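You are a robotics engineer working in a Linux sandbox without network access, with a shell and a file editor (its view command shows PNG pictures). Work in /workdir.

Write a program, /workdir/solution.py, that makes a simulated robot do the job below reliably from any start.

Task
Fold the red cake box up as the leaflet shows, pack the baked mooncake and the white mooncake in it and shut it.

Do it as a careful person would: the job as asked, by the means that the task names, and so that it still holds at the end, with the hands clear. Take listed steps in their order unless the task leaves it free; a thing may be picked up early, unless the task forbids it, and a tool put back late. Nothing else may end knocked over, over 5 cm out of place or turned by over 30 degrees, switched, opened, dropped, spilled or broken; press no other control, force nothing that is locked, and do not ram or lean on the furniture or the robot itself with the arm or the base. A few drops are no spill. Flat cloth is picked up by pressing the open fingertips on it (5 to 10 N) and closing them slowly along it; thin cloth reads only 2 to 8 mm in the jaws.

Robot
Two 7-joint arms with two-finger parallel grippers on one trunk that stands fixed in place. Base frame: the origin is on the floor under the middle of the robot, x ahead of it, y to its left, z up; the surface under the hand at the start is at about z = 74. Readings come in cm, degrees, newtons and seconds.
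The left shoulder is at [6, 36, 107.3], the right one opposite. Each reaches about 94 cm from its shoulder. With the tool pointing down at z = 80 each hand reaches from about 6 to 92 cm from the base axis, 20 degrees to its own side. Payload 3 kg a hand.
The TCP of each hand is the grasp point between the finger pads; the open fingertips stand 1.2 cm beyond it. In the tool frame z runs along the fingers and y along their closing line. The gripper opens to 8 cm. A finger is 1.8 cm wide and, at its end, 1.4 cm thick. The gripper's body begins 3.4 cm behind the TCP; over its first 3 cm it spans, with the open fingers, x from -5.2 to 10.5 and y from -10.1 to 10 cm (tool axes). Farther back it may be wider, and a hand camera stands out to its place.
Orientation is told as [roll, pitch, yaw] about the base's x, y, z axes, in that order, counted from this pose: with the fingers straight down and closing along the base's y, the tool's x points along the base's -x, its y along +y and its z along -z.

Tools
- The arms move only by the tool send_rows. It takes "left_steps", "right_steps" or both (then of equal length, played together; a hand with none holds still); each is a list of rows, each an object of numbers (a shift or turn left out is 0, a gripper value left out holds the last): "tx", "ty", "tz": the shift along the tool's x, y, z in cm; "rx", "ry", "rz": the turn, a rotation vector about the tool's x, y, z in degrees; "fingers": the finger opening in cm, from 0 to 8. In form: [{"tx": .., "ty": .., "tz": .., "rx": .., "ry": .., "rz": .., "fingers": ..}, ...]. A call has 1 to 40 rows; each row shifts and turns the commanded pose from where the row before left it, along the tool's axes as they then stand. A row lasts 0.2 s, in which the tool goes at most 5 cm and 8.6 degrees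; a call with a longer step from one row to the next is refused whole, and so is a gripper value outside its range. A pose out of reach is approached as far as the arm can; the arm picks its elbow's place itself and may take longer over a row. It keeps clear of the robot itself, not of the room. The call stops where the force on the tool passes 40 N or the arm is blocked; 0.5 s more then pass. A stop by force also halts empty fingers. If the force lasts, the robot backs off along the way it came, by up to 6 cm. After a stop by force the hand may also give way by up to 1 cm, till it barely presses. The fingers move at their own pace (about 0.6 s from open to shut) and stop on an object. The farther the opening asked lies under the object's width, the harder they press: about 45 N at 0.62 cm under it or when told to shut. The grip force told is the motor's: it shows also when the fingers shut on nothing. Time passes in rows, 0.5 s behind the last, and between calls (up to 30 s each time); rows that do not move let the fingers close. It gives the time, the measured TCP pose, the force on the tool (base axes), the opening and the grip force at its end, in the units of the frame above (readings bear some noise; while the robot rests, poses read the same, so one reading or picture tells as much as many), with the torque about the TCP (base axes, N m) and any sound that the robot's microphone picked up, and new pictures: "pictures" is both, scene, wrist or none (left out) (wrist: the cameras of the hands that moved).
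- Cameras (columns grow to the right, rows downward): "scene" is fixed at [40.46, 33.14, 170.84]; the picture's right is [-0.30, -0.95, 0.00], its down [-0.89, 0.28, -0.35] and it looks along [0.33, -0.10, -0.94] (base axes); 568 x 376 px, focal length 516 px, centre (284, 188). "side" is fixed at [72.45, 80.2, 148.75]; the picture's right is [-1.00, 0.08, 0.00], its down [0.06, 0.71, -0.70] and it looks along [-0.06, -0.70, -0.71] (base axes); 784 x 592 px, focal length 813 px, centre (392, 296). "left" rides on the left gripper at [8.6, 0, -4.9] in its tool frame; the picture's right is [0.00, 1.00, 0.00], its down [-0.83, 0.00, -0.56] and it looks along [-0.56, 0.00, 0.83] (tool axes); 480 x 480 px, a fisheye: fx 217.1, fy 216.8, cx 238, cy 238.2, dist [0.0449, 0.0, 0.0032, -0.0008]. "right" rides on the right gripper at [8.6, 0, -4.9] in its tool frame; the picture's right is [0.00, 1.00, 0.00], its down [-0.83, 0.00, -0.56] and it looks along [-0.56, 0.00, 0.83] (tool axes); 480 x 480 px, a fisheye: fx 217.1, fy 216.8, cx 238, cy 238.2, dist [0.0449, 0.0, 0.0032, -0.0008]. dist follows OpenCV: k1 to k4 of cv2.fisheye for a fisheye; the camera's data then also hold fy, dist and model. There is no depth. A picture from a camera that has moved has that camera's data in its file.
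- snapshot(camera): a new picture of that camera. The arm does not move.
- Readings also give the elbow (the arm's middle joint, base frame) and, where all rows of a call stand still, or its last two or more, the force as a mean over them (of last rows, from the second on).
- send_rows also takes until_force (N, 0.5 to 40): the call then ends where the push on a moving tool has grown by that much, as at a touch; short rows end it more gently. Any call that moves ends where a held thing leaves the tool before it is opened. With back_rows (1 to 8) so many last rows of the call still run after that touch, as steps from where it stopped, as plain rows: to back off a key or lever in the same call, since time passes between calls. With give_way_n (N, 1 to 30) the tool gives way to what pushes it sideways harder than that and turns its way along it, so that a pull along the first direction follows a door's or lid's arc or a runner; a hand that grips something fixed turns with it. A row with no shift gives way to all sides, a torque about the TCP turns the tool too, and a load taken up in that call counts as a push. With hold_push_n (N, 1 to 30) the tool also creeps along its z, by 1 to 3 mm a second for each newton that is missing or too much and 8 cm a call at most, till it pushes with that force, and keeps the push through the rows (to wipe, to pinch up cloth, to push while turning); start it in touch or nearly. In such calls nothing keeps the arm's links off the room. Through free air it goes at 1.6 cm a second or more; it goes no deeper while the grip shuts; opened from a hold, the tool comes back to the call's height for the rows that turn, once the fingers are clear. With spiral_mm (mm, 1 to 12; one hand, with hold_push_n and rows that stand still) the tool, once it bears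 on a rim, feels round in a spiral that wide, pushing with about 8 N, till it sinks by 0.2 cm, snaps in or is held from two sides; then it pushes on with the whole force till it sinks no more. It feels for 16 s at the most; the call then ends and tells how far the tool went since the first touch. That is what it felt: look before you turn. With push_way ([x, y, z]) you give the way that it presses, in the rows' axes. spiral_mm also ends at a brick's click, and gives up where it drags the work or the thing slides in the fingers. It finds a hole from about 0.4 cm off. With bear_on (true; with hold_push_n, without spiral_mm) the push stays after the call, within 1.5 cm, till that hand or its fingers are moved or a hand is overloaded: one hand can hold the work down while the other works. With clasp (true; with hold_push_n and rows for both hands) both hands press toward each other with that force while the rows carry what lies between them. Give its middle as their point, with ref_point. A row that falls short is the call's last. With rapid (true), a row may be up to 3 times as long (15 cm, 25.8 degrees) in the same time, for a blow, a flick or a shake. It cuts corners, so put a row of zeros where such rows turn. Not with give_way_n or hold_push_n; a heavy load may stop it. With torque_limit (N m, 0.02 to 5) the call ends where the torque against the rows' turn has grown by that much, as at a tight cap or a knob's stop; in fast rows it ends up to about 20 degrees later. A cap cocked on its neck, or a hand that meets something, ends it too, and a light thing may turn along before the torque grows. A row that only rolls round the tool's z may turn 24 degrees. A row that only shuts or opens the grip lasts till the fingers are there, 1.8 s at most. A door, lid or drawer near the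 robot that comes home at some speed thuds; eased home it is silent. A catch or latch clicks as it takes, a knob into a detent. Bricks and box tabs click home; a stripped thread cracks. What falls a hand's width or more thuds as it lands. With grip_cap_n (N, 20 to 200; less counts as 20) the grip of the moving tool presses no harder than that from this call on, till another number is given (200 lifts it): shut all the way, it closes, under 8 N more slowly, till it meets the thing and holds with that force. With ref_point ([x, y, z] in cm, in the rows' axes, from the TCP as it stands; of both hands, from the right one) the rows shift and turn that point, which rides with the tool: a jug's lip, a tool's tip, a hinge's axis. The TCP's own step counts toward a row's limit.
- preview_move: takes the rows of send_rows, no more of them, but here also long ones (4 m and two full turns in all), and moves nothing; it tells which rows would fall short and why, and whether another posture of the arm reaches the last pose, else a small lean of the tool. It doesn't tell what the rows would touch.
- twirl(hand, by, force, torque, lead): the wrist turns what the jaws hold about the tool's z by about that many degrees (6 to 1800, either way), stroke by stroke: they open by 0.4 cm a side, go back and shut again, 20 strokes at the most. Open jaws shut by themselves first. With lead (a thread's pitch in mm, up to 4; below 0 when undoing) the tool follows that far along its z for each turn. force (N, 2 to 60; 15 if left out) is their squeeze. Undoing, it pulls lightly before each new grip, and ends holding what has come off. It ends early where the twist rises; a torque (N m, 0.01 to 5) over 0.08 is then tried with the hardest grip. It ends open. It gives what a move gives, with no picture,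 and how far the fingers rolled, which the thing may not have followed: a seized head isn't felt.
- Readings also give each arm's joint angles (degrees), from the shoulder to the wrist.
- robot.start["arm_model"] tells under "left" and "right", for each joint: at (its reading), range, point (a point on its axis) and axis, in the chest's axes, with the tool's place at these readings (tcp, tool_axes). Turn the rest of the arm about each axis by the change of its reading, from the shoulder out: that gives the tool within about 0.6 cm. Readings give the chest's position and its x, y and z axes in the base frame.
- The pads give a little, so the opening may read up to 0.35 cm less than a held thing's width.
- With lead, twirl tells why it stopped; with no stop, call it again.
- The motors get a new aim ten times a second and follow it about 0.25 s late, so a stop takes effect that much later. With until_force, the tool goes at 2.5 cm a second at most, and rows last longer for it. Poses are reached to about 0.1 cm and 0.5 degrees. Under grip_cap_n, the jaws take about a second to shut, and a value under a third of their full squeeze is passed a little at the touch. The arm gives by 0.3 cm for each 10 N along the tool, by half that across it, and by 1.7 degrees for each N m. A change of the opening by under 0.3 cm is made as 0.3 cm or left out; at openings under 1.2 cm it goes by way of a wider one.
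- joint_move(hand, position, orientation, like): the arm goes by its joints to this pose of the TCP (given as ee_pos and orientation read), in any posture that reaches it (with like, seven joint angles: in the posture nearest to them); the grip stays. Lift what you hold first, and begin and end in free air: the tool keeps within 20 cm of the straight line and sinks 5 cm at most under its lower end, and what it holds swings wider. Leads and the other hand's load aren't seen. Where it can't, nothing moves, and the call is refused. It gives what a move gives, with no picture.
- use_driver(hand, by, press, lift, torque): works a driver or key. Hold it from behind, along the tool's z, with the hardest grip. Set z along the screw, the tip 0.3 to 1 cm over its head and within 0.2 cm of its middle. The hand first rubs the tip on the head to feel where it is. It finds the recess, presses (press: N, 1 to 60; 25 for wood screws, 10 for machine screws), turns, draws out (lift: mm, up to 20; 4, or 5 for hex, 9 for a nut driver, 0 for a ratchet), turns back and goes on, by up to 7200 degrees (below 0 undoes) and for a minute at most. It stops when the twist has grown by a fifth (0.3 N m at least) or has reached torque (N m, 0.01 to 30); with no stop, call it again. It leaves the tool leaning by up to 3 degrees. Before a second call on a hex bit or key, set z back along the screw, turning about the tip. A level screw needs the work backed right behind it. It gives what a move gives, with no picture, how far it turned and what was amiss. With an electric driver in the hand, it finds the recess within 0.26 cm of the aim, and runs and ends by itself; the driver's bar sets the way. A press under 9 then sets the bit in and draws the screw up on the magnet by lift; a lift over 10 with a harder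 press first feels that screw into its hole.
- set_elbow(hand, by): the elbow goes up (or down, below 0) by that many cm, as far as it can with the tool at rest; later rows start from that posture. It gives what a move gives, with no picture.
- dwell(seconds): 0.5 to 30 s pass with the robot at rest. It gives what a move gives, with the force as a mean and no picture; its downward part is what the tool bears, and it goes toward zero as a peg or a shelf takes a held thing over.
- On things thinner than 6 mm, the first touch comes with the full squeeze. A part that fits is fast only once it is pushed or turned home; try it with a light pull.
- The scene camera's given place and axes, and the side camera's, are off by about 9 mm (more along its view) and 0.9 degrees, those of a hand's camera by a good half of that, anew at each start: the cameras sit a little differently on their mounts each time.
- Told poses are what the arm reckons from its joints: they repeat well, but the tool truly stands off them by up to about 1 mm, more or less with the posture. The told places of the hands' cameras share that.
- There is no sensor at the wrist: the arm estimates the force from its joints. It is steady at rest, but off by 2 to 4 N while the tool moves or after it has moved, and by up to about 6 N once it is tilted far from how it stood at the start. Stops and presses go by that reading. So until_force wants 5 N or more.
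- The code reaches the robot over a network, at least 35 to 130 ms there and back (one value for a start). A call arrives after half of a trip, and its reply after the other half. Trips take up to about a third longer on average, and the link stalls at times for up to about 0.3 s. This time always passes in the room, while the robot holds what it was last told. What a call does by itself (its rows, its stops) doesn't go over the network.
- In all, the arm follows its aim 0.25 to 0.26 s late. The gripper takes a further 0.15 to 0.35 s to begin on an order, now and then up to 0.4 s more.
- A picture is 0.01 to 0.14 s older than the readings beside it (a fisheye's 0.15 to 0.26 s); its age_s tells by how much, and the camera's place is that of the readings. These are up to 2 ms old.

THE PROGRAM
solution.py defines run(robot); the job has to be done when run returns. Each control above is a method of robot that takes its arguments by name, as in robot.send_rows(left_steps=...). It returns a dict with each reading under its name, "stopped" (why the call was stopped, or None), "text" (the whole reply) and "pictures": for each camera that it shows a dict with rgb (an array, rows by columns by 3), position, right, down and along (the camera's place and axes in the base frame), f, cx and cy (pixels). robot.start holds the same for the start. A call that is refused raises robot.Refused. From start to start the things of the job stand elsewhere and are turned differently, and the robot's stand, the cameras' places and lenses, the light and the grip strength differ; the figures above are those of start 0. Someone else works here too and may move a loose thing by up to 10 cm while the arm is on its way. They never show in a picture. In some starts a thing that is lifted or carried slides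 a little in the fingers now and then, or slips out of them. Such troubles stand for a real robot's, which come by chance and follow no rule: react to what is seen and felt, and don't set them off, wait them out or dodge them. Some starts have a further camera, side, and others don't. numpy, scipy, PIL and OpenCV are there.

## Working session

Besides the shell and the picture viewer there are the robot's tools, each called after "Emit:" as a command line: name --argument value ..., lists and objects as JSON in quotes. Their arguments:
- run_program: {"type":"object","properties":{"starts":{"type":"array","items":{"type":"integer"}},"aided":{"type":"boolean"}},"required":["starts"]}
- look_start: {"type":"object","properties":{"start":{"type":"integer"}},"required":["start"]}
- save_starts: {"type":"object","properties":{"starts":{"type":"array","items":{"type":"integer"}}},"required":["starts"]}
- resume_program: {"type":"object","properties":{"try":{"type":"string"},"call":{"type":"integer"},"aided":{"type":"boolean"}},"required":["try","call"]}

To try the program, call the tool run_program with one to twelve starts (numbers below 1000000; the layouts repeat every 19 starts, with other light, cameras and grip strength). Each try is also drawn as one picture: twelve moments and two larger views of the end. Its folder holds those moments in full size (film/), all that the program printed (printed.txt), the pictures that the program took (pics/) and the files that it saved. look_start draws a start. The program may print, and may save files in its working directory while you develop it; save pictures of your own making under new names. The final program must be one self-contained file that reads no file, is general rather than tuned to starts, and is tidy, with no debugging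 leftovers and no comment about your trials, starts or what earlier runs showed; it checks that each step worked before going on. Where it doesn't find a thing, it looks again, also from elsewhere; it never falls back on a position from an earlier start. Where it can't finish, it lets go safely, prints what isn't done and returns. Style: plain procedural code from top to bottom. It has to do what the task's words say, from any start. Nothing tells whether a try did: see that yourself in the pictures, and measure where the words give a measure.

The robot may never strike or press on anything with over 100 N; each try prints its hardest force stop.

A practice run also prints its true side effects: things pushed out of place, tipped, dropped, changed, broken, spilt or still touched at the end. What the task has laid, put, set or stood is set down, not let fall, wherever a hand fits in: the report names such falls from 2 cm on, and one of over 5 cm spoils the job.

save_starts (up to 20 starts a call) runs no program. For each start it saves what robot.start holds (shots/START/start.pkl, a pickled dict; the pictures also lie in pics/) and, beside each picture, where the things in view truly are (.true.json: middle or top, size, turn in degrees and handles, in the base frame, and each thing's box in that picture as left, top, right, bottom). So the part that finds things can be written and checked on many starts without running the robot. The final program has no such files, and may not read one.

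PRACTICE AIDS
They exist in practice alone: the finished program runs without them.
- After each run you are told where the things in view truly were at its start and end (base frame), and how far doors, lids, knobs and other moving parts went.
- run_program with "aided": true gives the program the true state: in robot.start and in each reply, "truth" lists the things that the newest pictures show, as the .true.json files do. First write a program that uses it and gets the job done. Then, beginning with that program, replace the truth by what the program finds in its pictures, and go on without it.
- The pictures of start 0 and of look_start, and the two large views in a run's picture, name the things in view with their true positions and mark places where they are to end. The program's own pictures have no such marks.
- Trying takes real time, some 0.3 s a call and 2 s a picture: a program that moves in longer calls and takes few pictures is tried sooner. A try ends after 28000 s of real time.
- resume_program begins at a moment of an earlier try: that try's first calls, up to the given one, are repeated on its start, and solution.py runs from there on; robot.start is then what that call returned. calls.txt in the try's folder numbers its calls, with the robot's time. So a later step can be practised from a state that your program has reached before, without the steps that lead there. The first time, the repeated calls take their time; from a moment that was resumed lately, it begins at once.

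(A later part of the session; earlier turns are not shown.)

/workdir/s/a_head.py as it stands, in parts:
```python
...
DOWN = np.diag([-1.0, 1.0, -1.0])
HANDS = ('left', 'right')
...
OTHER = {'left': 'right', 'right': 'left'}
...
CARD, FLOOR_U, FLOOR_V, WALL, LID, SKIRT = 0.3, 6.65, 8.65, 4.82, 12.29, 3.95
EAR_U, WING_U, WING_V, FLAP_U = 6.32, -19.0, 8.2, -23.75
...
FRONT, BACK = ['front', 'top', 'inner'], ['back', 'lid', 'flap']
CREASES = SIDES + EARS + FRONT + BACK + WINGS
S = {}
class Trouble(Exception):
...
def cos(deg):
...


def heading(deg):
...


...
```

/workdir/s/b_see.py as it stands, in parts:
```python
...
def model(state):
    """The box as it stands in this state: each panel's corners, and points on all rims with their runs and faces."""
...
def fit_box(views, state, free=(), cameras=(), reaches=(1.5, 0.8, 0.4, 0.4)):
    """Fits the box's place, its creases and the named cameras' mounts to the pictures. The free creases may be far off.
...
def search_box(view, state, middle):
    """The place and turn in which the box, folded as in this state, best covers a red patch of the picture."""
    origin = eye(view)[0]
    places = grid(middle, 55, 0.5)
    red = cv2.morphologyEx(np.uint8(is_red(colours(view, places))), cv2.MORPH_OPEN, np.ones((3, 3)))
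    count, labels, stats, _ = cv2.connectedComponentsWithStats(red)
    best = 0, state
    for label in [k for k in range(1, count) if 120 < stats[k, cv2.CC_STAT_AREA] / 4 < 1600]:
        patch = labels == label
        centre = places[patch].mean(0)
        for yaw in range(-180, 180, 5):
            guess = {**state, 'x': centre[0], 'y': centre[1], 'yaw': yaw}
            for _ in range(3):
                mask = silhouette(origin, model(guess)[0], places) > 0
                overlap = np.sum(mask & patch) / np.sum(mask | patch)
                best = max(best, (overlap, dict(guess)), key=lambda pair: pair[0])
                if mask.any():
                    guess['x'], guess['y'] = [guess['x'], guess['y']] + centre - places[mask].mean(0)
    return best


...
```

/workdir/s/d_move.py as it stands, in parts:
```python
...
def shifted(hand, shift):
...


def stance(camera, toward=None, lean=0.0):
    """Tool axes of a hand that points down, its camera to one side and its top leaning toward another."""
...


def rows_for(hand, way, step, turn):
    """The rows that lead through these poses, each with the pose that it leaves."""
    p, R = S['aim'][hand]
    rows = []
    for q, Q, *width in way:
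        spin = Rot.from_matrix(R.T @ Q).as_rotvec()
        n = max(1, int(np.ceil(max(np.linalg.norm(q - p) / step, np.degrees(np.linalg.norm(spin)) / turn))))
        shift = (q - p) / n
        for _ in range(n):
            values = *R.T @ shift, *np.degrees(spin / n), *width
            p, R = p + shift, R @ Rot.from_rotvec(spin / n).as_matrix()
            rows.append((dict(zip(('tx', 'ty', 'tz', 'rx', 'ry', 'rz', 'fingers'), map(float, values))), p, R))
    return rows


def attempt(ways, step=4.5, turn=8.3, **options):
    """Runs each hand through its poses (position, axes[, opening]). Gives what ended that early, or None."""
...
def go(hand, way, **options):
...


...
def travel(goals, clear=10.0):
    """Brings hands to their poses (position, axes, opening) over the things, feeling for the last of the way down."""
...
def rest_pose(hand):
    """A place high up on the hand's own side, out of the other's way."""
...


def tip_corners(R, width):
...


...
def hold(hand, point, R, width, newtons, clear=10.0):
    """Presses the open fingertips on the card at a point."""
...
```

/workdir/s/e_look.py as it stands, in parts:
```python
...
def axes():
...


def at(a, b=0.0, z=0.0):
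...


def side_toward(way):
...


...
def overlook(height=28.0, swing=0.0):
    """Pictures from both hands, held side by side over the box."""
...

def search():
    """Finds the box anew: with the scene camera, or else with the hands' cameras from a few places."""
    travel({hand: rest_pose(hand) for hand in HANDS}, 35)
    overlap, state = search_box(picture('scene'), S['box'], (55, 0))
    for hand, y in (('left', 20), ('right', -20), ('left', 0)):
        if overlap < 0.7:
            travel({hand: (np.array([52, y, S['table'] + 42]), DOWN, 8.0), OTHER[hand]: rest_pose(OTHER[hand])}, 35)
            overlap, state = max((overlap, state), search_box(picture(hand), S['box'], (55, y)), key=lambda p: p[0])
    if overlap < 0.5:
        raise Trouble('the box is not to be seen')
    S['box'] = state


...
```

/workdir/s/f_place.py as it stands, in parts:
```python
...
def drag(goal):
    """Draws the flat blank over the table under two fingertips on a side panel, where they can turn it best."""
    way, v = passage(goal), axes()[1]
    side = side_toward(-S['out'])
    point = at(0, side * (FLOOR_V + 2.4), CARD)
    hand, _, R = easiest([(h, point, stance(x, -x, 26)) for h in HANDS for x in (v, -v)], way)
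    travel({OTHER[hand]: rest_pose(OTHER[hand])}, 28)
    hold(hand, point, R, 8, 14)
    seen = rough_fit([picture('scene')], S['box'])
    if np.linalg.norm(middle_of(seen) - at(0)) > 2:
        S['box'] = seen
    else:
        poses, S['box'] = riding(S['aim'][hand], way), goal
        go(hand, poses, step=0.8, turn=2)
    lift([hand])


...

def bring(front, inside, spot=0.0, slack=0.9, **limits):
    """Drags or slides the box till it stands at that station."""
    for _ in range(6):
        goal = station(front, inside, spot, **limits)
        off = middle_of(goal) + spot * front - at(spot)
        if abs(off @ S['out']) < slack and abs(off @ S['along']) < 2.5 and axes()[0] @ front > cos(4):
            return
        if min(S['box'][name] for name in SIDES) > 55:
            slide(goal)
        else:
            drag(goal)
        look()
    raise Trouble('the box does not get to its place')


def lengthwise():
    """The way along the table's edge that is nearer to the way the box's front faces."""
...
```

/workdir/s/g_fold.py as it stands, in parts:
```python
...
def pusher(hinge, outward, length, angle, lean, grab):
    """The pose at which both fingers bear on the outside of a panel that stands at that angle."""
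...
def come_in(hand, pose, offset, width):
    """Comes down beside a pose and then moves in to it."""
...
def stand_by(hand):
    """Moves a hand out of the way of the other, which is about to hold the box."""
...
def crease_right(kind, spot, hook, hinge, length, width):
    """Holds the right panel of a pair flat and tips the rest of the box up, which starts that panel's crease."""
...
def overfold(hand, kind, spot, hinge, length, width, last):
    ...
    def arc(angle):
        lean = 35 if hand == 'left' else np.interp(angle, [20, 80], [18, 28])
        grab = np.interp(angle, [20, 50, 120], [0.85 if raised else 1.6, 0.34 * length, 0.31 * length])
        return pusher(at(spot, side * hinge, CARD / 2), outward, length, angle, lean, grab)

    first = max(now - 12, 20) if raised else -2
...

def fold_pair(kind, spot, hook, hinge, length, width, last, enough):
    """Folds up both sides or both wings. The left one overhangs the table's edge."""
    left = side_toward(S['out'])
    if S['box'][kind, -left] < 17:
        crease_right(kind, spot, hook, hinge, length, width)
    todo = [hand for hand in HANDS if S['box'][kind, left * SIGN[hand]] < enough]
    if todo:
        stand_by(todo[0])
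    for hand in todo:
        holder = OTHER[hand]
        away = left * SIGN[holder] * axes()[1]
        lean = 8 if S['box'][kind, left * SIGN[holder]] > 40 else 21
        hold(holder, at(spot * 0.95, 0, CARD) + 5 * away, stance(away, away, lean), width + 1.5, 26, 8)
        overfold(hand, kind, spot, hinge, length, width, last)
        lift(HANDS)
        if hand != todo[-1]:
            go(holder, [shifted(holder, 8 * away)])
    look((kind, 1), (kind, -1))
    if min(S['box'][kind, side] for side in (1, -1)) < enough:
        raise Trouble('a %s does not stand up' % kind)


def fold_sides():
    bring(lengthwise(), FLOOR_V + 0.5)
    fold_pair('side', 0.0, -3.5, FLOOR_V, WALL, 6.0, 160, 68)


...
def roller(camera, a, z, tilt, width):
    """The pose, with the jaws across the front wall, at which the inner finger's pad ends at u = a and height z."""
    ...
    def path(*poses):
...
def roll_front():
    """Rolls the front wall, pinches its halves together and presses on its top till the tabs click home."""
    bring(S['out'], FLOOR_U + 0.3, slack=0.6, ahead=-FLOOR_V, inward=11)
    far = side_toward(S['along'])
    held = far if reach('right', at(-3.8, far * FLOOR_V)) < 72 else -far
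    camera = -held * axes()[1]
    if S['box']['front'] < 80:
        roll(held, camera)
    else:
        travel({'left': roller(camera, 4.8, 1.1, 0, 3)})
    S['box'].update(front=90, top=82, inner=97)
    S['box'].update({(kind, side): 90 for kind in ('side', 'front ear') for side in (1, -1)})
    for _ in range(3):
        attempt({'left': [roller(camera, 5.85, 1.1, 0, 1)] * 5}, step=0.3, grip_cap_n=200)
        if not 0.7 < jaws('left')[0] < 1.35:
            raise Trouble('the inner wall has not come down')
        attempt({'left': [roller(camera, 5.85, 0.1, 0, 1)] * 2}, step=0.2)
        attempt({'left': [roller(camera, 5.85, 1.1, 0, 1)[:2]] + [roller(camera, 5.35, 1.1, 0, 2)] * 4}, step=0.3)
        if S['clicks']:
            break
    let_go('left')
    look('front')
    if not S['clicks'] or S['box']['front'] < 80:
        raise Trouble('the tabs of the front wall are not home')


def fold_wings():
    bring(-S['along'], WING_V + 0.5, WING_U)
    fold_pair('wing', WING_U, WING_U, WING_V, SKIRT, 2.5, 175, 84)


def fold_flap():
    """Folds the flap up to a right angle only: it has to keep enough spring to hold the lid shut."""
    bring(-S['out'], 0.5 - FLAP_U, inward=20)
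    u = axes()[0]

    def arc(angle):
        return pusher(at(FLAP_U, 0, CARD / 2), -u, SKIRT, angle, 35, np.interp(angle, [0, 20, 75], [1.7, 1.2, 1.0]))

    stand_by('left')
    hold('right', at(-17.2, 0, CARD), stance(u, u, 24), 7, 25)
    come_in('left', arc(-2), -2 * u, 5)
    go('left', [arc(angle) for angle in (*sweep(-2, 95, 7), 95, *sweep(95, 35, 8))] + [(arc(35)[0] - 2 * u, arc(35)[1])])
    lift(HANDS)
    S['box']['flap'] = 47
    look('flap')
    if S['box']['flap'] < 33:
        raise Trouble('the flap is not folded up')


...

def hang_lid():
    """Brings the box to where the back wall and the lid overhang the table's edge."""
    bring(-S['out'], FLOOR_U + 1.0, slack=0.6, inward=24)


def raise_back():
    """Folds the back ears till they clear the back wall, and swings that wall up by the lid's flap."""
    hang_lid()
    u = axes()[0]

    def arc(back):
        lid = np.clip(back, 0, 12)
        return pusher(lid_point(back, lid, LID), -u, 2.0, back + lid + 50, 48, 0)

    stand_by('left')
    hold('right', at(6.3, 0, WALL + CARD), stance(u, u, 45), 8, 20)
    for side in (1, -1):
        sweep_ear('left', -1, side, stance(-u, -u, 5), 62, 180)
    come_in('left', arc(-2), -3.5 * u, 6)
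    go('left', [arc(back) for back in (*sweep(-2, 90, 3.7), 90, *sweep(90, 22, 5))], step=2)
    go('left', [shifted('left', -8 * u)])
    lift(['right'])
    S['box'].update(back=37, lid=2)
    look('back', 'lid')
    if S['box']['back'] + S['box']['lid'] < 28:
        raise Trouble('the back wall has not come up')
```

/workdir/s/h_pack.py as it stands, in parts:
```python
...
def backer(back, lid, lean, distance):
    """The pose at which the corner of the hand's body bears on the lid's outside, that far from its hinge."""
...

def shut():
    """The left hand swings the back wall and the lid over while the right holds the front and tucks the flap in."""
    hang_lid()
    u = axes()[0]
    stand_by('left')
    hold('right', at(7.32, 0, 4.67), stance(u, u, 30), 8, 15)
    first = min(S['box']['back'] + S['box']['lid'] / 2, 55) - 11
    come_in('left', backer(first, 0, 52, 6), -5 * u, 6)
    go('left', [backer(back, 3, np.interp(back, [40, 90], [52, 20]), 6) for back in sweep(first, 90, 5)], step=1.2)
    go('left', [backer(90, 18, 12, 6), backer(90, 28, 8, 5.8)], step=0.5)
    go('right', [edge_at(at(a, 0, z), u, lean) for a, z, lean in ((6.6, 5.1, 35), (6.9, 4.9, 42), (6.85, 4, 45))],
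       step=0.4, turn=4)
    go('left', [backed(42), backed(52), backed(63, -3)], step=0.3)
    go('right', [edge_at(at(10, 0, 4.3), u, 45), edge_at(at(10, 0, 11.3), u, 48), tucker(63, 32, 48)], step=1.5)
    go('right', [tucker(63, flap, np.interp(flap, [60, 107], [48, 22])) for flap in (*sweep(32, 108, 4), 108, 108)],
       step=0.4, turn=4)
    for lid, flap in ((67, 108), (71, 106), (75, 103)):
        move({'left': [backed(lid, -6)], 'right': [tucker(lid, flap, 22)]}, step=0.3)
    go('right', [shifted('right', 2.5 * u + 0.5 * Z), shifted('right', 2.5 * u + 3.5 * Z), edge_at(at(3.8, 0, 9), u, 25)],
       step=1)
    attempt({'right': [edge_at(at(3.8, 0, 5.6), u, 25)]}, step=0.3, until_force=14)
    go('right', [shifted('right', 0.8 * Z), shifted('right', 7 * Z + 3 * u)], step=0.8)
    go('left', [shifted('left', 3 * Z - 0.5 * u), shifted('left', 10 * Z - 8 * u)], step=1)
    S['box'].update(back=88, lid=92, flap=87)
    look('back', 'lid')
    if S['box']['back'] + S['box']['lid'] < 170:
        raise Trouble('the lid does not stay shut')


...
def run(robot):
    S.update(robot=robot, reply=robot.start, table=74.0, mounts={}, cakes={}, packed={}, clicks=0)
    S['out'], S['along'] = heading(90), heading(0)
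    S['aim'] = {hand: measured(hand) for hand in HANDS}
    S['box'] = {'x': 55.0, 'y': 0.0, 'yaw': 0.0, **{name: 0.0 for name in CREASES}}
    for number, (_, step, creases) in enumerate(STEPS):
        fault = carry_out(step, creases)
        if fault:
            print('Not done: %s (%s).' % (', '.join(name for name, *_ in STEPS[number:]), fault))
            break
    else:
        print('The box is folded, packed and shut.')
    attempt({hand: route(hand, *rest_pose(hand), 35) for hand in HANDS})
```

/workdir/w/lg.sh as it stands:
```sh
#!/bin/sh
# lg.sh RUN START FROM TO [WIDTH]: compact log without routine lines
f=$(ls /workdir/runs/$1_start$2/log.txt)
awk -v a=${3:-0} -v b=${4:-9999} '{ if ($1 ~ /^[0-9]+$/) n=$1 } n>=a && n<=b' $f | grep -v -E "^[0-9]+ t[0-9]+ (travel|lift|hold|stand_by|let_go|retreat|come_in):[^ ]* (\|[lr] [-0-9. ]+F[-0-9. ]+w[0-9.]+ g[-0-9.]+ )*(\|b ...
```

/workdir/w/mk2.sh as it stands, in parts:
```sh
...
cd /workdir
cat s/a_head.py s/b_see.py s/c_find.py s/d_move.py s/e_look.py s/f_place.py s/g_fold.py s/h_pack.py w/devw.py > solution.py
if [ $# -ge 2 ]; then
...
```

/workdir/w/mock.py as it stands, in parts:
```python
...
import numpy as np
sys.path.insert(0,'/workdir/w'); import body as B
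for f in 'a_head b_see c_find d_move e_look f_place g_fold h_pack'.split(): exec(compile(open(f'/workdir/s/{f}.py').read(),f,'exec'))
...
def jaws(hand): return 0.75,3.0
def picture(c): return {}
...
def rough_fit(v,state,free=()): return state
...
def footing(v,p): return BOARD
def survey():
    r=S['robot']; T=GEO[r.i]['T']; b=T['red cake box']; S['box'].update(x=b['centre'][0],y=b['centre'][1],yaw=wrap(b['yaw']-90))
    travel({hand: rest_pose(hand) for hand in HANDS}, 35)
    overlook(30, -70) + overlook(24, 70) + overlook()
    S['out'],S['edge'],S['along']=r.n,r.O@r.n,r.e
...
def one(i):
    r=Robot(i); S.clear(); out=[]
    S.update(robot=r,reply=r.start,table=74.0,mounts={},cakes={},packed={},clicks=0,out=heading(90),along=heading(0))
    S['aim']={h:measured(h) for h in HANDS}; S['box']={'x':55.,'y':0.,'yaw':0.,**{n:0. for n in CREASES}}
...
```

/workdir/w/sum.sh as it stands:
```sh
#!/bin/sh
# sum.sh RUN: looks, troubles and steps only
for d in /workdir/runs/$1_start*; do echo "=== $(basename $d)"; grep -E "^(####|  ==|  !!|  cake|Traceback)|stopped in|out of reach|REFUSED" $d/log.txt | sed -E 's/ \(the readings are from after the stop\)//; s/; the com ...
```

```bash
cd /workdir; sh w/sum.sh 046 200 | sed -n '/start13/,/start2/p' | sed -n '/STEP 4/,$p' | grep -v "^===" | sed -E 's/ (bw|fw|iw|wt|[lr][fb]e|[lr]s)=-?[0-9]+//g' | head -34;  echo; sh w/lg.sh 046 13 205 232 230 | grep -E "crease_right|overfold|hold:" | sed -E 's/ t[0-9]+//'
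```

```text
#### STEP 4 folding the lid's wings up after call 189
  == err 0.04 -0.03 yaw -0.5 at 33.6 -20.9 179  | true llw=18 | share 0.86
  == err -0.04 -0.02 yaw -0.2 at 34.3 -21.4 174 wing-1=19 wing+1=27 | true llw=18 rlw=24 | share 0.8
231 t528 overfold:806<fold_pair<fold_wings  stopped in row 4 (left hand): the force on the tool changed by as much as was asked; the commanded pose now lies on the row's line, as far along as the tool
  !! TROUBLE stopped in row 4 (left hand): the force on the tool changed by as much as was asked; the commanded pose now lies on the row's line, as far along as the tool got
  == err -0.03 -0.01 yaw -0.2 at 34.3 -21.4 174 wing+1=27 wing-1=18 | true llw=18 rlw=24 | share 0.92
  == err 0.01 -0.01 yaw -0.6 at 33.8 -20.9 179  | true llw=18 rlw=24 | share 0.94
  == err -0.08 0.02 yaw -0.6 at 33.8 -21.0 179 wing+1=90 wing-1=90 | true llw=85 rlw=83 | share 0.89
#### STEP 5 folding the lid's flap up after call 290
  == err 0.00 0.01 yaw 0.1 at 52.5 -37.0 -91  | true llw=85 rlw=83 | share 0.88
  == err -0.01 -0.04 yaw 0.1 at 52.5 -37.0 -91 flap=49 | true lf=46 llw=85 rlw=83 | share 0.84
#### STEP 6 raising the back wall after call 323
  == err -0.03 -0.01 yaw 0.1 at 52.8 -19.8 -91  | true lf=46 llw=85 rlw=83 | share 0.79
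  == err -0.01 0.02 yaw -0.0 at 52.8 -19.8 -91 back=21 lid=25 | true lf=46 llw=85 rlw=83 | share 0.75
#### STEP 7 packing the baked mooncake after call 363
  == err 0.01 0.02 yaw -0.0 at 52.8 -19.8 -91  | true lf=46 llw=85 rlw=83 | share 0.73
  cake baked err [-0.16  0.05  0.  ] true [49.3, -19.6, 75.6] tilt 0
  cake white err [ 0.07 -0.24  0.  ] true [81.4, -29.5, 76.1] tilt 0
#### STEP 8 packing the white mooncake after call 383
391 t887 pinch:1060<pick<pack  stopped in row 2 (right hand): the held thing left the tool
  == err 0.01 0.01 yaw -0.2 at 52.8 -19.8 -91  | true lf=46 llw=85 rlw=83 | share 0.75
  cake baked err [-0.16  0.05  0.  ] true [49.3, -19.6, 75.6] tilt 0
  cake white err [ 0.09 -1.17  0.  ] true [56.7, -19.8, 75.6] tilt 0
#### STEP 9 shutting the lid after call 407
  == err 0.00 0.03 yaw -0.2 at 52.9 -19.8 -91 back=-1 lid=1 | true lf=59 llw=85 rlw=83 | share 0.73
  !! TROUBLE the lid does not stay shut
  == err -0.10 0.04 yaw -0.3 at 52.8 -19.8 -91 back=9 lid=8 flap=10 | true lf=59 llw=85 rlw=83 | share 0.61
  !! TROUBLE the box does not look as it should
  == err -3.92 48.15 yaw -95.0 at 49.0 28.5 175 back=88 lid=92 | true lf=62 llw=84 rlw=83 | share 0.0
  !! TROUBLE the box does not look as it should
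  == err -3.81 48.49 yaw -100.0 at 49.1 28.8 170 back=88 lid=92 flap=87 | true lf=62 llw=84 rlw=83 | share 0.0

209 hold:497 |r -18.79 10.20 1.77 F 6 0 16 w2.58 g1.3 |box 33.7 -20.9 y-180 t2 l=-0 
214 crease_right:782 |l -19.00 -8.63 13.79 F 2 -0 -3 w2.52 g0.1 |r -18.83 7.84 1.86 F 7 0 23 w2.55 g0.8 |box 33.7 -23.3 y-180 t43 llw=22 rlw=39 
215 crease_right:783 |l -19.02 -5.87 17.35 F -0 -1 -2 w2.52 g0.0 |r -18.93 5.65 1.88 F 6 0 23 w2.55 g0.8 |box 33.6 -25.5 y-180 t62 rlw=58 
216 crease_right:784 |l -18.65 -10.76 8.61 F 0 -0 -2 w2.52 g0.0 |r -18.86 9.33 1.81 F 6 -1 22 w2.58 g1.6 |box 33.9 -21.4 y179 t25 llw=19 rlw=24 
217 crease_right:785 |l -18.52 -10.89 8.61 F 0 0 -2 w2.52 g0.2 |r -19.05 10.75 5.09 F -1 -1 -1 w2.55 g0.2 |box 33.9 -21.2 y178 t23  
218 crease_right:786 |l -16.86 -17.64 -1.71 F 1 0 -1 w2.52 g0.0 |r -19.35 9.19 5.09 F 0 -0 -1 w2.55 g0.0 |box 34.3 -21.4 y174 t0 llw=18 
227 hold:497 |r -18.05 4.75 1.74 F 6 -1 23 w4.00 g0.8 |box 34.3 -21.4 y174 t2  
231 overfold:806 |l -19.06 -13.23 -0.84 F -0 -0 -1 w2.52 g0.1 |r -18.05 4.78 1.78 F 1 1 3 w4.00 g0.4  stopped in row 4 (left hand): the force on the tool changed by as much as was asked; the commanded pose now lies on the row
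```

```bash
cd /workdir; grep -E "^(23[0-4]) " runs/046_start6/log.txt | cut -c1-220; echo; sh w/lg.sh 046 0 305 323 330 | sed -E 's/ t[0-9]+//' | tail -9
```

```text
230 t537 hold:501<fold_pair<fold_wings |l -17.96 -4.46 1.59 F 7 -3 24 w4.04 g1.3 |r -18.02 12.35 7.76 F 2 -1 1 w4.04 g0.1  
231 t538 hold:501<fold_pair<fold_wings |l -17.96 -4.46 1.59 F 8 -4 27 w4.04 g1.3 |r -18.01 12.35 7.76 F 1 -1 1 w4.04 g0.0  
232 t540 travel:463<come_in<overfold |l -17.96 -4.46 1.59 F 8 -4 27 w4.04 g0.6 |r -18.95 14.11 10.05 F 3 -3 1 w2.54 g0.0  
233 t544 travel:470<come_in<overfold |l -17.97 -4.46 1.59 F 8 -4 26 w4.04 g1.0 |r -18.98 14.25 1.49 F 3 -1 3 w2.54 g0.6  
234 t545 come_in:761<overfold<fold_pair |l -17.97 -4.50 1.64 F 1 -1 4 w4.02 g0.4 |r -19.01 13.02 1.52 F 2 -1 0 w2.54 g0.1  stopped in row 2 (right hand): the force on the tool passed its limit at 40 N (the readings are f

     joints ('left', [-107, -44, 72, 174, 90, 83, -155], [30.8, 46.6, 87.0]) ('right', [24, 56, 22, 66, 29, 69, -109], [57.1, 19.8, 90.5])
319 travel:463 |l -31.28 0.21 13.39 F -0 -1 1 w6.05 g0.0  left hand out of reach, row 1 (row 1: joint 4 at its end (1 is at the shoulder); short by 2.1 cm and 6.0 degrees)
     joints ('left', [-105, -47, 72, 174, 90, 85, -153], [30.8, 46.7, 87.4]) ('right', [44, 44, 7, 62, -5, 75, -84], [56.7, 20.3, 102.0])
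320 travel:463 |l -31.33 0.36 13.82 F 1 0 1 w6.05 g0.0  left hand out of reach, row 1 (row 1: joint 4 at its end (1 is at the shoulder); short by 2.5 cm and 7.0 degrees)
     joints ('left', [-105, -51, 72, 174, 90, 87, -151], [30.9, 46.8, 87.8]) ('right', [44, 44, 7, 62, -5, 75, -84], [56.7, 20.3, 102.0])
321 travel:463 |l -31.42 0.57 14.76 F 1 -1 0 w6.05 g0.0  left hand out of reach, row 1 (row 1: joint 4 at its end (1 is at the shoulder); short by 1.9 cm and 5.0 degrees)
     joints ('left', [-104, -59, 72, 174, 90, 92, -148], [31.0, 47.0, 88.8]) ('right', [44, 44, 7, 62, -5, 75, -84], [56.7, 20.3, 102.0])
  !! TROUBLE a hand fell short
  == look cpu 0.0 err -0.21 0.00 yaw -0.2 at 52.6 24.4 -45 back=37 lid=2 | true bw=35 fw=89 iw=88 lbe=87 lf=43 lfe=90 llw=82 ls=89 rbe=86 rfe=90 rlw=84 rs=91 wt=91 | share 0.79
```

```bash
cd /workdir; sh w/lg.sh 046 13 408 426 200 | sed -E 's/ t[0-9]+//' | head -14; grep -E "^(41[2-5]) " runs/046_start13/log.txt | cut -c1-170; grep -n "backer\|def backed" w/h3.py w/f22.py | cut -c1-220
```

```text
413 travel:463 |l -21.33 0.09 9.99 F -0 -0 -1 w6.00 g0.0 |r 7.13 0.03 6.12 F -1 -2 14 w8.00 g0.0 bw=24 l=-1 lf=45 
414 travel:470 |l -21.22 0.08 -2.70 F 1 1 -2 w6.00 g0.2 |r 7.26 0.08 6.11 F 1 -2 14 w8.00 g0.1 |box 52.8 -19.8 y-91 t1 bw=-17 l=-6 lf=46 
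415 come_in:761<shut |l -16.22 -0.02 -2.64 F -1 0 -1 w6.00 g0.1 |r 7.38 -0.01 6.11 F 1 -1 14 w8.00 g0.0 |box 52.9 -19.7 y-91 t3 bw=-29 
416 shut:1154 |l -9.67 -0.13 4.97 F -1 -1 -2 w6.00 g0.1 |r 7.16 -0.01 6.10 F -2 -1 14 w8.00 g0.1 |box 52.9 -19.8 y-91 t0 bw=-2 l=-0 lbe=87 rbe=85 
417 shut:1155 |l -8.46 -0.07 5.07 F 1 -1 -1 w6.00 g0.0 |r 7.17 -0.00 6.09 F -1 -1 14 w8.00 g0.1  
418 shut:1156 |l -8.48 -0.07 5.07 F 1 -2 -0 w6.00 g0.1 |r 8.30 -0.06 4.30 F -2 0 -1 w8.00 g0.0 bw=-4 
419 shut:1158 |l -7.84 -0.05 2.98 F 1 2 -0 w6.00 g0.1 |r 8.30 -0.05 4.28 F -1 0 -1 w8.00 g0.1 bw=-0 rbe=87 
420 shut:1159 |l -7.83 -0.03 3.01 F 2 1 -0 w6.00 g0.2 |r 8.23 -0.12 11.69 F -1 0 -0 w8.00 g0.1  
421 shut:1160 |l -7.83 -0.03 3.01 F 2 1 -1 w6.00 g0.1 |r 6.02 -0.03 9.07 F -1 -0 1 w8.00 g0.1  
422 shut:1163 |l -7.91 -0.05 3.02 F 1 1 -2 w6.00 g0.2 |r 6.24 -0.07 8.20 F -1 -0 2 w8.00 g0.1  
423 shut:1163 |l -7.93 -0.03 2.65 F 1 0 -1 w6.00 g0.1 |r 6.47 -0.03 7.40 F -0 -0 0 w8.00 g0.0  
424 shut:1163 |l -7.95 -0.03 2.28 F 1 -0 -2 w6.00 g0.0 |r 6.67 -0.05 6.57 F -1 -0 -1 w8.00 g0.0 lbe=88 rbe=89 
425 shut:1164 |l -7.97 -0.04 2.29 F 1 -0 -1 w6.00 g0.2 |r 5.07 -0.04 9.76 F -0 0 -1 w8.00 g0.1  
426 shut:1166 |l -7.98 -0.04 2.30 F 0 -0 -1 w6.00 g0.0 |r 5.05 -0.06 6.34 F -0 0 -0 w8.00 g0.0  
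412 t926 hold:501<shut |r 7.12 0.02 6.13 F -2 -2 15 w8.00 g0.0  
413 t930 travel:463<come_in<shut |l -21.33 0.09 9.99 F -0 -0 -1 w6.00 g0.0 |r 7.13 0.03 6.12 F -1 -2 14 w8.00 g0.0 bw=24 l=-1 lf=45 
414 t936 travel:470<come_in<shut |l -21.22 0.08 -2.70 F 1 1 -2 w6.00 g0.2 |r 7.26 0.08 6.11 F 1 -2 14 w8.00 g0.1 |box 52.8 -19.8 y-91 t1 bw=-17 l=-6 lf=46 
415 t937 come_in:761<shut |l -16.22 -0.02 -2.64 F -1 0 -1 w6.00 g0.1 |r 7.38 -0.01 6.11 F 1 -1 14 w8.00 g0.0 |box 52.9 -19.7 y-91 t3 bw=-29 
w/h3.py:2:def backer(b, l, lean, d):
w/h3.py:10:def backed(l, lean=0.0, gap=0.05):
w/h3.py:13:    return backer(90, l, lean, d)
w/f22.py:31:def backer(b, l, lean, d):
w/f22.py:39:def backed(l, lean=0.0, gap=0.1):
w/f22.py:41:    return backer(90, l, lean, d)
w/f22.py:46:    p, R = backer(28, 0, 52, 6)
w/f22.py:49:        go('left', [backer(b, 3, np.interp(b, [40, 90], [52, 20]), 6) for b in np.linspace(b0, b1, 7)[1:]], step=1.2); st('shove %d' % b1)
w/f22.py:50:    for k in [backer(90, 20, 12, 6), backer(90, 32, 8, 5.8), backed(42, 5)]:
```

```bash
cd /workdir; for s in 13 0; do grep -E "overfold:80[678]" runs/046_start$s/log.txt | grep -E "lw=" | sed -E 's/ t[0-9]+//; s/<[a-z_<]+//' | cut -c1-175; done; grep -E "fold_flap" runs/046_start13/log.txt | sed -E 's/ t[0-9]+//; s/<[a-z_<]+//' | cut -c1-175 | tail -6 | head -3; sed -n '/STEP 6/,/STEP 9/p' runs/046_start13/log.txt | grep -E "raise_back:|sweep_ear|set_down|pinch|pick:" | sed -E 's/ t[0-9]+//; s/<[a-z_<]+//' | cut -c1-150
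```

```text
267 overfold:806 |l -18.84 -8.06 3.04 F 1 -1 -0 w2.46 g0.2 |r -18.06 4.62 1.72 F 6 -0 25 w4.00 g0.1 |box 33.9 -20.9 y179 t2 llw=130 
268 overfold:807 |l -18.87 -7.27 2.13 F 3 -5 4 w2.46 g0.0 |r -18.07 4.61 1.71 F 6 -1 26 w4.00 g0.0 llw=165 
269 overfold:808 |l -18.83 -10.78 3.13 F -1 1 -0 w2.46 g0.0 |r -18.07 4.61 1.71 F 6 -0 27 w4.00 g0.0 llw=85 
281 overfold:806 |l -18.13 -4.14 1.69 F 6 -6 23 w3.94 g0.2 |r -18.85 8.04 3.01 F 2 4 2 w2.52 g0.7 rlw=128 
282 overfold:807 |l -18.13 -4.14 1.69 F 6 -6 23 w3.94 g0.1 |r -18.89 7.27 2.16 F 4 5 8 w2.52 g0.9 rlw=154 
283 overfold:808 |l -18.04 -4.14 1.69 F 7 -6 23 w3.94 g0.0 |r -18.70 10.80 3.27 F -1 -1 -0 w2.49 g0.0 |box 34.0 -21.0 y-180 t2 rlw=83 
224 overfold:806 |l -18.69 -8.36 2.93 F 2 -2 3 w2.59 g0.1 |r -18.00 4.40 1.69 F 6 0 22 w4.03 g0.6 |box 40.1 10.5 y-138 t5 llw=126 
225 overfold:807 |l -18.72 -7.55 2.16 F 4 -7 8 w2.59 g0.1 |r -18.00 4.40 1.69 F 5 0 22 w4.03 g0.9 llw=156 
226 overfold:808 |l -18.68 -11.05 3.06 F 0 1 1 w2.59 g0.0 |r -18.00 4.40 1.69 F 6 0 23 w4.03 g1.3 llw=82 
237 overfold:806 |l -17.88 -4.63 1.60 F 4 -1 25 w4.00 g0.0 |r -18.99 7.87 3.07 F -2 4 3 w2.48 g0.2 rlw=127 
238 overfold:807 |l -17.88 -4.63 1.60 F 4 -2 26 w4.00 g0.1 |r -18.97 6.96 2.11 F 2 5 9 w2.52 g0.1 rlw=158 
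239 overfold:808 |l -17.88 -4.63 1.60 F 4 -2 26 w4.00 g0.1 |r -19.00 10.38 3.15 F -2 -1 2 w2.52 g0.0 rlw=84 
313 travel:463 |l -30.19 0.05 10.08 F 0 -0 -1 w4.96 g0.0 |r -17.47 0.05 1.74 F -0 -5 24 w7.02 g1.0  
314 travel:470 |l -30.12 -0.12 -1.12 F 1 -1 -2 w4.96 g0.1 |r -17.47 0.05 1.74 F -0 -5 24 w7.02 g1.0  
315 come_in:761 |l -28.17 -0.05 -1.10 F -4 -2 -1 w4.96 g0.1 |r -17.46 0.05 1.74 F -0 -5 24 w7.02 g1.0  
342 travel:463 |l -9.83 5.45 8.50 F -0 -1 -2 w0.00 g31.6 |r 6.56 0.02 6.65 F -1 -5 18 w8.00 g0.0  
343 travel:470 |l -9.92 5.49 3.55 F 2 -0 -2 w0.00 g31.7 |r 6.56 0.02 6.65 F -1 -5 18 w8.00 g0.2  
344 sweep_ear:857 |l -9.31 5.15 3.78 F 0 0 -1 w0.00 g31.6 |r 6.56 0.03 6.65 F -1 -4 18 w8.00 g0.1 rbe=85 
345 sweep_ear:858 |l -9.29 5.16 7.75 F -0 -1 -1 w0.00 g32.6 |r 6.56 0.03 6.65 F -1 -4 18 w8.00 g0.0  
346 travel:463 |l -9.95 -5.62 8.54 F 1 -2 -0 w0.00 g32.0 |r 6.56 0.04 6.65 F -1 -4 18 w8.00 g0.1  
347 travel:470 |l -9.81 -5.63 3.53 F 2 -1 -2 w0.00 g31.7 |r 6.56 0.04 6.65 F -1 -4 19 w8.00 g0.1  
348 sweep_ear:857 |l -9.22 -5.19 3.64 F 1 0 -3 w0.00 g31.4 |r 6.56 0.05 6.65 F -1 -4 18 w8.00 g0.1 lbe=87 
349 sweep_ear:858 |l -9.31 -5.23 7.64 F 1 0 -2 w0.00 g31.6 |r 6.56 0.05 6.65 F -1 -3 17 w8.00 g0.0  
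353 raise_back:996 |l -21.10 -0.09 13.32 F 3 -0 -2 w6.06 g0.1 |r 6.56 0.04 6.63 F -0 -2 17 w8.00 g0.0 |box 52.9 -19.8 y-91 t0 l=1 lbe=88 lf=47 
354 raise_back:996 |l -23.08 -0.07 10.97 F 1 1 -2 w6.06 g0.0 |r 6.56 0.04 6.64 F 0 -2 18 w8.00 g0.1  
355 raise_back:997 |l -31.06 -0.17 11.00 F 1 -1 -1 w6.06 g0.0 |r 6.56 0.04 6.63 F 0 -2 16 w8.00 g0.0 bw=35 rbe=86 
369 pick:1079 |r 11.00 37.33 3.05 F 0 -1 2 w7.51 g0.2  
370 pinch:1059 |r 11.01 37.33 3.03 F 1 -1 2 w5.80 g0.1  
371 pinch:1060 |r 11.01 37.33 3.03 F 1 -1 2 w5.25 g3.1  
372 set_down:1097 |r 10.99 37.36 4.51 F -0 0 -0 w5.25 g2.7  
373 set_down:1098 |r 11.00 37.41 9.94 F -1 -1 -0 w5.25 g2.7  
374 set_down:1099 |r -0.15 -3.36 10.08 F -2 1 1 w5.25 g2.3  
375 set_down:1100 |r -0.16 -3.31 3.49 F -0 -0 1 w5.25 g2.7  
376 set_down:1101 |r -0.16 -3.68 2.62 F -1 0 0 w5.25 g2.3 l=0 
377 set_down:1102 |r -0.16 -3.68 2.62 F -1 0 1 w6.15 g0.1  
378 set_down:1103 |r -0.11 -3.73 10.62 F -0 -0 -0 w6.15 g0.0  
389 pick:1079 |r 9.25 28.39 2.93 F 0 0 2 w7.45 g0.1  
390 pinch:1059 |r 9.25 28.39 2.94 F 0 0 2 w5.77 g0.4  
391 pinch:1060 |r 9.32 28.29 3.01 F -0 1 1 w5.22 g0.0  stopped in row 2 (right hand): the held thing left the tool; the commanded pose is now the meas
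392 pinch:1059 |r 9.14 28.40 2.98 F -1 0 0 w5.60 g0.1  
393 pinch:1060 |r 9.14 28.40 2.99 F -2 0 0 w5.13 g0.8  
394 pinch:1059 |r 9.25 28.44 3.02 F -1 -0 1 w5.51 g0.1  
395 pinch:1060 |r 9.25 28.44 3.02 F -0 -0 1 w4.90 g4.7  
396 set_down:1097 |r 9.22 28.39 4.50 F -0 0 -0 w4.90 g5.1  
397 set_down:1098 |r 9.23 28.36 9.92 F -1 1 -1 w4.90 g5.3  
398 set_down:1099 |r -0.22 3.62 9.95 F -1 0 0 w4.90 g5.0  
399 set_down:1100 |r -0.14 3.67 2.97 F -2 -1 1 w4.90 g5.1  
400 set_down:1101 |r -0.18 3.63 2.46 F -1 -2 2 w4.90 g4.8  
401 set_down:1102 |r -0.17 3.63 2.46 F -1 -1 1 w6.21 g0.1  
402 set_down:1103 |r -0.18 3.66 10.48 F -0 0 0 w6.21 g0.0  
```

```bash
cd /workdir; cat > w/ed.py <<'P'
def sub(f,a,b):
    f='/workdir/s/'+f if '/' not in f else f
    s=open(f).read(); assert s.count(a)==1,(f,s.count(a),a); open(f,'w').write(s.replace(a,b))
def between(f,a,b,new):
    f='/workdir/s/'+f; s=open(f).read(); i=s.index(a); j=s.index(b,i) if b else len(s); open(f,'w').write(s[:i]+new+s[j:])
P
python - <<'P'
import sys; sys.path.insert(0,'/workdir/w')
from ed import *
sub('d_move.py',"*np.degrees(spin / n), *width","*np.degrees(spin / n), *np.clip(width, 0, 8)")
g='g_fold.py'
between(g,"        attempt({'left': [roller(camera, 5.85, 1.1, 0, 1)] * 5}","        if S['clicks']:",'''        attempt({'left': [roller(camera, 5.95, 1.1, 0, 0.75)] * 5}, step=0.3, grip_cap_n=200)
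        if not 0.7 < jaws('left')[0] < 1.35:
            raise Trouble('the inner wall has not come down')
        attempt({'left': [roller(camera, 5.95, 0.1, 0, 0.75)] * 2}, step=0.2)
        if not S['clicks']:
            attempt({'left': [(*S['aim']['left'], 0.35)] * 5})
        attempt({'left': [(*S['aim']['left'], 2)] * 4 + [roller(camera, 5.35, 1.1, 0, 2)]}, step=0.3)
''')
sub(g,'''        return pusher(at(spot, side * hinge, CARD / 2), outward, length, angle, lean, grab)
''','''        p, R = pusher(at(spot, side * hinge, CARD / 2), outward, length, angle, lean, grab)
        sunk = S['table'] + 0.3 - p[2] - tip_corners(R, width)[:, 2].min()
        return p + (max(sunk, 0) if raised else 0) * Z, R
''')
between(g,"def fold_pair(","    todo = [hand",'''def fold_pair(kind, front, spot, hook, hinge, length, width, last, enough):
    """Folds up both sides or both wings, with the box's front facing that way. The left one overhangs the edge."""
    if min(S['box'][kind, side] for side in (1, -1)) >= enough:
        return
    bring(front, hinge + 0.5, spot)
    left = side_toward(S['out'])
    if S['box'][kind, -left] < 17:
        crease_right(kind, spot, hook, hinge, length, width)
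        bring(front, hinge + 0.5, spot, slack=length - 2.7, skew=10)
''')
sub(g,'''    if todo:
        stand_by(todo[0])
''','''    stand_by(todo[0])
''')
sub(g,'''    bring(lengthwise(), FLOOR_V + 0.5)
    fold_pair('side', 0.0,''','''    fold_pair('side', lengthwise(), 0.0,''')
sub(g,'''    bring(-S['along'], WING_V + 0.5, WING_U)
    fold_pair('wing', WING_U, WING_U, WING_V, SKIRT, 2.5, 175, 84)''','''    fold_pair('wing', -S['along'], WING_U, WING_U, WING_V, SKIRT, 2.5, 188, 82)''')
sub(g,'''    bring(-S['out'], 0.5 - FLAP_U, inward=20)
''','''    if S['box']['flap'] >= 33:
        return
    bring(-S['out'], 0.5 - FLAP_U, inward=20)
''')
sub(g,'''    hang_lid()
    u = axes()[0]

    def arc(back):''','''    if S['box']['back'] + S['box']['lid'] >= 28:
        return
    hang_lid()
    u = axes()[0]

    def arc(back):''')
sub(g,'''    go('left', [shifted('left', -8 * u)])
''','''    go('left', [shifted('left', -3 * u), (shifted('left', 4 * Z - 5 * u)[0], stance(-u, -u, 15))])
''')
sub(g,"look('back', 'lid')","look('back')")
f='f_place.py'
sub(f,"def bring(front, inside, spot=0.0, slack=0.9, **limits):","def bring(front, inside, spot=0.0, slack=0.9, skew=4.0, **limits):")
sub(f,"> cos(4):","> cos(skew):")
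sub(f,"point = at(0, side * (FLOOR_V + 2.4), CARD)","point = at(0, side * (FLOOR_V + (2.4 if S['box']['side', side] < 17 else -2.5)), CARD)")
h='h_pack.py'
sub(h,"come_in('left', backer(first, 0, 52, 6), -5 * u, 6)","""beyond = (model(S['box'])[1] @ u).min() - 4.3 - backer(first, 0, 52, 6)[0] @ u
    come_in('left', backer(first, 0, 52, 6), beyond * u, 6)""")
sub(h,'''    hang_lid()
    u = axes()[0]
    stand_by('left')
    hold('right', at(7.32''','''    if is_shut():
        return
    hang_lid()
    u = axes()[0]
    stand_by('left')
    hold('right', at(7.32''')
sub(h,"    if S['box']['back'] + S['box']['lid'] < 170:\n","    if not is_shut():\n")
sub(h,"def shut():","""def is_shut():
    return S['box']['back'] + S['box']['lid'] > 170


def shut():""")
sub(h,"look('back', 'lid')","look(*BACK)")
sub(h,"S['out'], S['along'] = heading(90), heading(0)","S.update(out=heading(90), along=heading(0), edge=np.inf, folds={name: 0.0 for name in CREASES})")
sub(h,"**{name: 0.0 for name in CREASES}}\n","**S['folds']}\n")
e='e_look.py'
between(e,"def search():","def survey():",'''def guesses():
    """The box as it should be folded now and, if that differs, as it was last seen to be folded."""
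    changed = any(abs(S['box'][name] - angle) > 10 for name, angle in S['folds'].items())
    return [S['box'], {**S['box'], **S['folds']}][:1 + changed]


def search():
    """Finds the box anew: with the scene camera, or else with the hands' cameras from a few places."""
    travel({hand: rest_pose(hand) for hand in HANDS}, 35)
    finds = []
    for camera, y in (('scene', 0), ('left', 20), ('right', -20), ('left', 0)):
        if camera in HANDS:
            travel({camera: (np.array([52, y, S['table'] + 42]), DOWN, 8.0), OTHER[camera]: rest_pose(OTHER[camera])}, 35)
        view = picture(camera)
        finds += [search_box(view, guess, (55, y)) for guess in guesses()]
        overlap, state = max(finds, key=lambda pair: pair[0])
        if overlap > 0.7:
            break
    if overlap < 0.55:
        raise Trouble('the box is not to be seen')
    S['box'] = state


def look(*creases):
    """Measures where the box stands and how far these creases are folded."""
    for height in (28, 31, 34):
        S['views'] = views = overlook(height)
        fits = [fit_box(views, rough_fit(views, guess, creases), creases) for guess in guesses()]
        state, share = fits[-1] if fits[-1][1] > fits[0][1] + 0.05 else fits[0]
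        if share > 0.5:
            moved = np.hypot(state['x'] - S['box']['x'], state['y'] - S['box']['y'])
            S['box'], S['folds'] = state, {name: state[name] for name in CREASES}
            if moved < 4:
                return
        else:
            search()
    raise Trouble('the box does not look as it should')


''')
sub('b_see.py',"    count, labels, stats, _ = cv2.connectedComponentsWithStats(red)","    count, labels, stats, _ = cv2.connectedComponentsWithStats(red * (places @ S['out'][:2] < S['edge'] + 25))")
P
sed -i "s/packed={},clicks=0,out=/packed={},clicks=0,folds={},edge=np.inf,out=/" w/mock.py; python w/mock.py 4 9 | cut -c1-250
```

```text
0.4 s14 [joint 2.5 lj4 come_in:21<crease_right] [j5 129.4 l come_in:22<crease_right]
0.5 s33 [arm 2.8 l6/bulge fold_flap:231] [j5 128.7 l come_in:22<fold_flap]
0.6 s33 [joint 0.0 lj6 raise_back:266] [j5 158.3 l overlook:28<look] [miss -6.3 l overlook:28<look]
0.9 s33 [arm 2.4 l7/bulge shut:171] [table 0.7 rcam shut:161] [joint 0.0 lj1 shut:163]
1.4 s7 [arm 3.9 block/bulge crease_right:44<fold_pair]
1.5 s26 [arm 3.6 l6/bulge fold_flap:231]
1.9 s26 [arm 2.5 l7/bulge shut:171] [table 0.7 rcam shut:161]
2.8 s26 [leaf -4.6 relbow pinch:58<pick]
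2.9 s26 [arm 3.8 l7/bulge shut:171] [table 0.7 rcam shut:161]
3.4 s14 [joint 2.4 lj4 come_in:21<crease_right] [j5 129.5 l come_in:22<crease_right]
3.5 s33 [arm 2.8 l6/bulge fold_flap:231] [j5 128.8 l come_in:22<fold_flap]
3.6 s33 [joint 0.0 lj6 raise_back:266] [j5 158.2 l overlook:28<look] [miss -6.3 l overlook:28<look]
3.9 s33 [arm 2.4 l7/bulge shut:171] [table 0.7 rcam shut:161] [joint 0.0 lj1 shut:163]
4.4 s8 [arm 3.8 block/bulge crease_right:44<fold_pair]
4.5 s27 [arm 3.4 l6/bulge fold_flap:231]
4.9 s27 [arm 0.8 l7/bulge shut:171] [table 0.7 rcam shut:161]
5.4 s7 [arm 3.9 block/bulge crease_right:44<fold_pair]
5.5 s26 [arm 3.7 l6/bulge fold_flap:231]
5.9 s26 [arm 2.6 l7/bulge shut:171] [table 0.7 rcam shut:161]
6.4 s7 [arm 3.9 block/bulge crease_right:44<fold_pair]
6.5 s26 [arm 3.7 l6/bulge fold_flap:231]
6.7 s26 [leaf 2.2 relbow pinch:58<pick]
6.8 s26 [leaf 2.6 relbow pinch:57<pick]
6.9 s26 [arm 2.6 l7/bulge shut:171] [table 0.7 rcam shut:161]
7.7 s27 [leaf -1.2 relbow pinch:58<pick]
7.9 s27 [arm 3.9 l7/bulge shut:171] [table 0.7 rcam shut:161]
8.4 s7 [arm 3.9 block/bulge crease_right:44<fold_pair]
8.5 s26 [arm 3.6 l6/bulge fold_flap:231]
8.9 s26 [arm 2.5 l7/bulge shut:171] [table 0.7 rcam shut:161]
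9.4 s8 [arm 4.0 block/bulge crease_right:44<fold_pair]
9.5 s27 [arm 3.7 l6/bulge fold_flap:231]
9.9 s27 [arm 2.6 l7/bulge shut:171] [table 0.7 rcam shut:161]
10.4 s14 [joint 0.7 lj4 come_in:21<overfold] [j5 127.0 l come_in:22<crease_right]
10.5 s33 [arm 3.1 l6/bulge fold_flap:231] [j5 126.2 l come_in:22<fold_flap]
10.6 s33 [joint 0.0 lj6 overlook:28<look] [j5 157.6 l overlook:28<look] [miss -6.0 l overlook:28<look]
10.9 s33 [arm 2.6 l7/bulge shut:171] [table 0.7 rcam shut:161] [joint 0.1 lj6 shut:159]
11.4 s6 [arm 4.0 block/bulge crease_right:44<fold_pair]
11.5 s25 [arm 3.7 l6/bulge fold_flap:231]
11.9 s25 [arm 2.6 l7/bulge shut:171] [table 0.7 rcam shut:161]
12.4 s16 [joint 2.0 lj4 come_in:21<overfold] [j5 129.8 l come_in:22<crease_right]
12.5 s35 [arm 2.8 l6/bulge fold_flap:231] [j5 129.0 l come_in:22<fold_flap]
12.6 s35 [joint 0.1 lj4 raise_back:266] [j5 156.9 l overlook:28<look] [miss -6.3 l overlook:28<look]
12.9 s35 [arm 2.4 l7/bulge shut:171] [table 0.7 rcam shut:161] [joint 0.0 lj4 come_in:21<shut]
13.4 s12 [arm 3.9 block/bulge crease_right:44<fold_pair]
13.5 s31 [arm 2.9 block/bulge hold:154<fold_flap]
13.9 s31 [arm -0.0 l7/bulge shut:171] [table 0.7 rcam shut:161]
14.4 s8 [arm 3.9 block/bulge crease_right:44<fold_pair] [leaf 1.9 rcam come_in:21<overfold]
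14.5 s27 [arm 3.4 block/bulge hold:154<fold_flap] [leaf 2.4 rcam let_go:172<slide]
14.9 s27 [arm 0.2 l7/bulge shut:171] [leaf 2.3 rl7 shut:164] [table 0.7 rcam shut:161]
15.4 s8 [arm 3.8 block/bulge crease_right:44<fold_pair] [leaf 2.2 rcam come_in:21<overfold]
15.5 s27 [arm 3.3 l6/bulge fold_flap:231]
15.8 s27 [leaf 1.4 rhand pick:77<pack]
15.9 s27 [arm 0.9 l7/bulge shut:171] [leaf 2.3 rl7 shut:164] [table 0.7 rcam shut:161]
16.4 s14 [joint 1.5 lj4 come_in:21<overfold] [j5 131.1 l come_in:22<crease_right]
16.5 s33 [arm 2.7 l6/bulge fold_flap:231] [j5 130.4 l come_in:22<fold_flap]
16.6 s33 [joint 0.0 lj4 raise_back:266] [j5 156.6 l overlook:28<look] [miss -6.4 l overlook:28<look]
16.9 s33 [arm 2.4 l7/bulge shut:171] [table 0.7 rcam shut:161] [joint 0.0 lj4 come_in:21<shut]
17.4 s8 [arm 3.9 block/bulge crease_right:44<fold_pair]
17.5 s27 [arm 3.6 l6/bulge fold_flap:231]
17.7 s27 [leaf 1.4 relbow pinch:58<pick]
17.8 s27 [leaf 0.6 relbow pinch:57<pick]
17.9 s27 [arm 2.5 l7/bulge shut:171] [table 0.7 rcam shut:161]
18.4 s7 [arm 4.0 block/bulge crease_right:44<fold_pair] [leaf 1.9 rcam come_in:21<overfold]
18.5 s26 [arm 3.7 l6/bulge fold_flap:231]
18.7 s26 [leaf -0.7 relbow pinch:58<pick]
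18.8 s26 [leaf -0.1 relbow pinch:57<pick]
18.9 s26 [arm 2.6 l7/bulge shut:171] [leaf 2.1 rl7 shut:164] [table 0.7 rcam shut:161]
```

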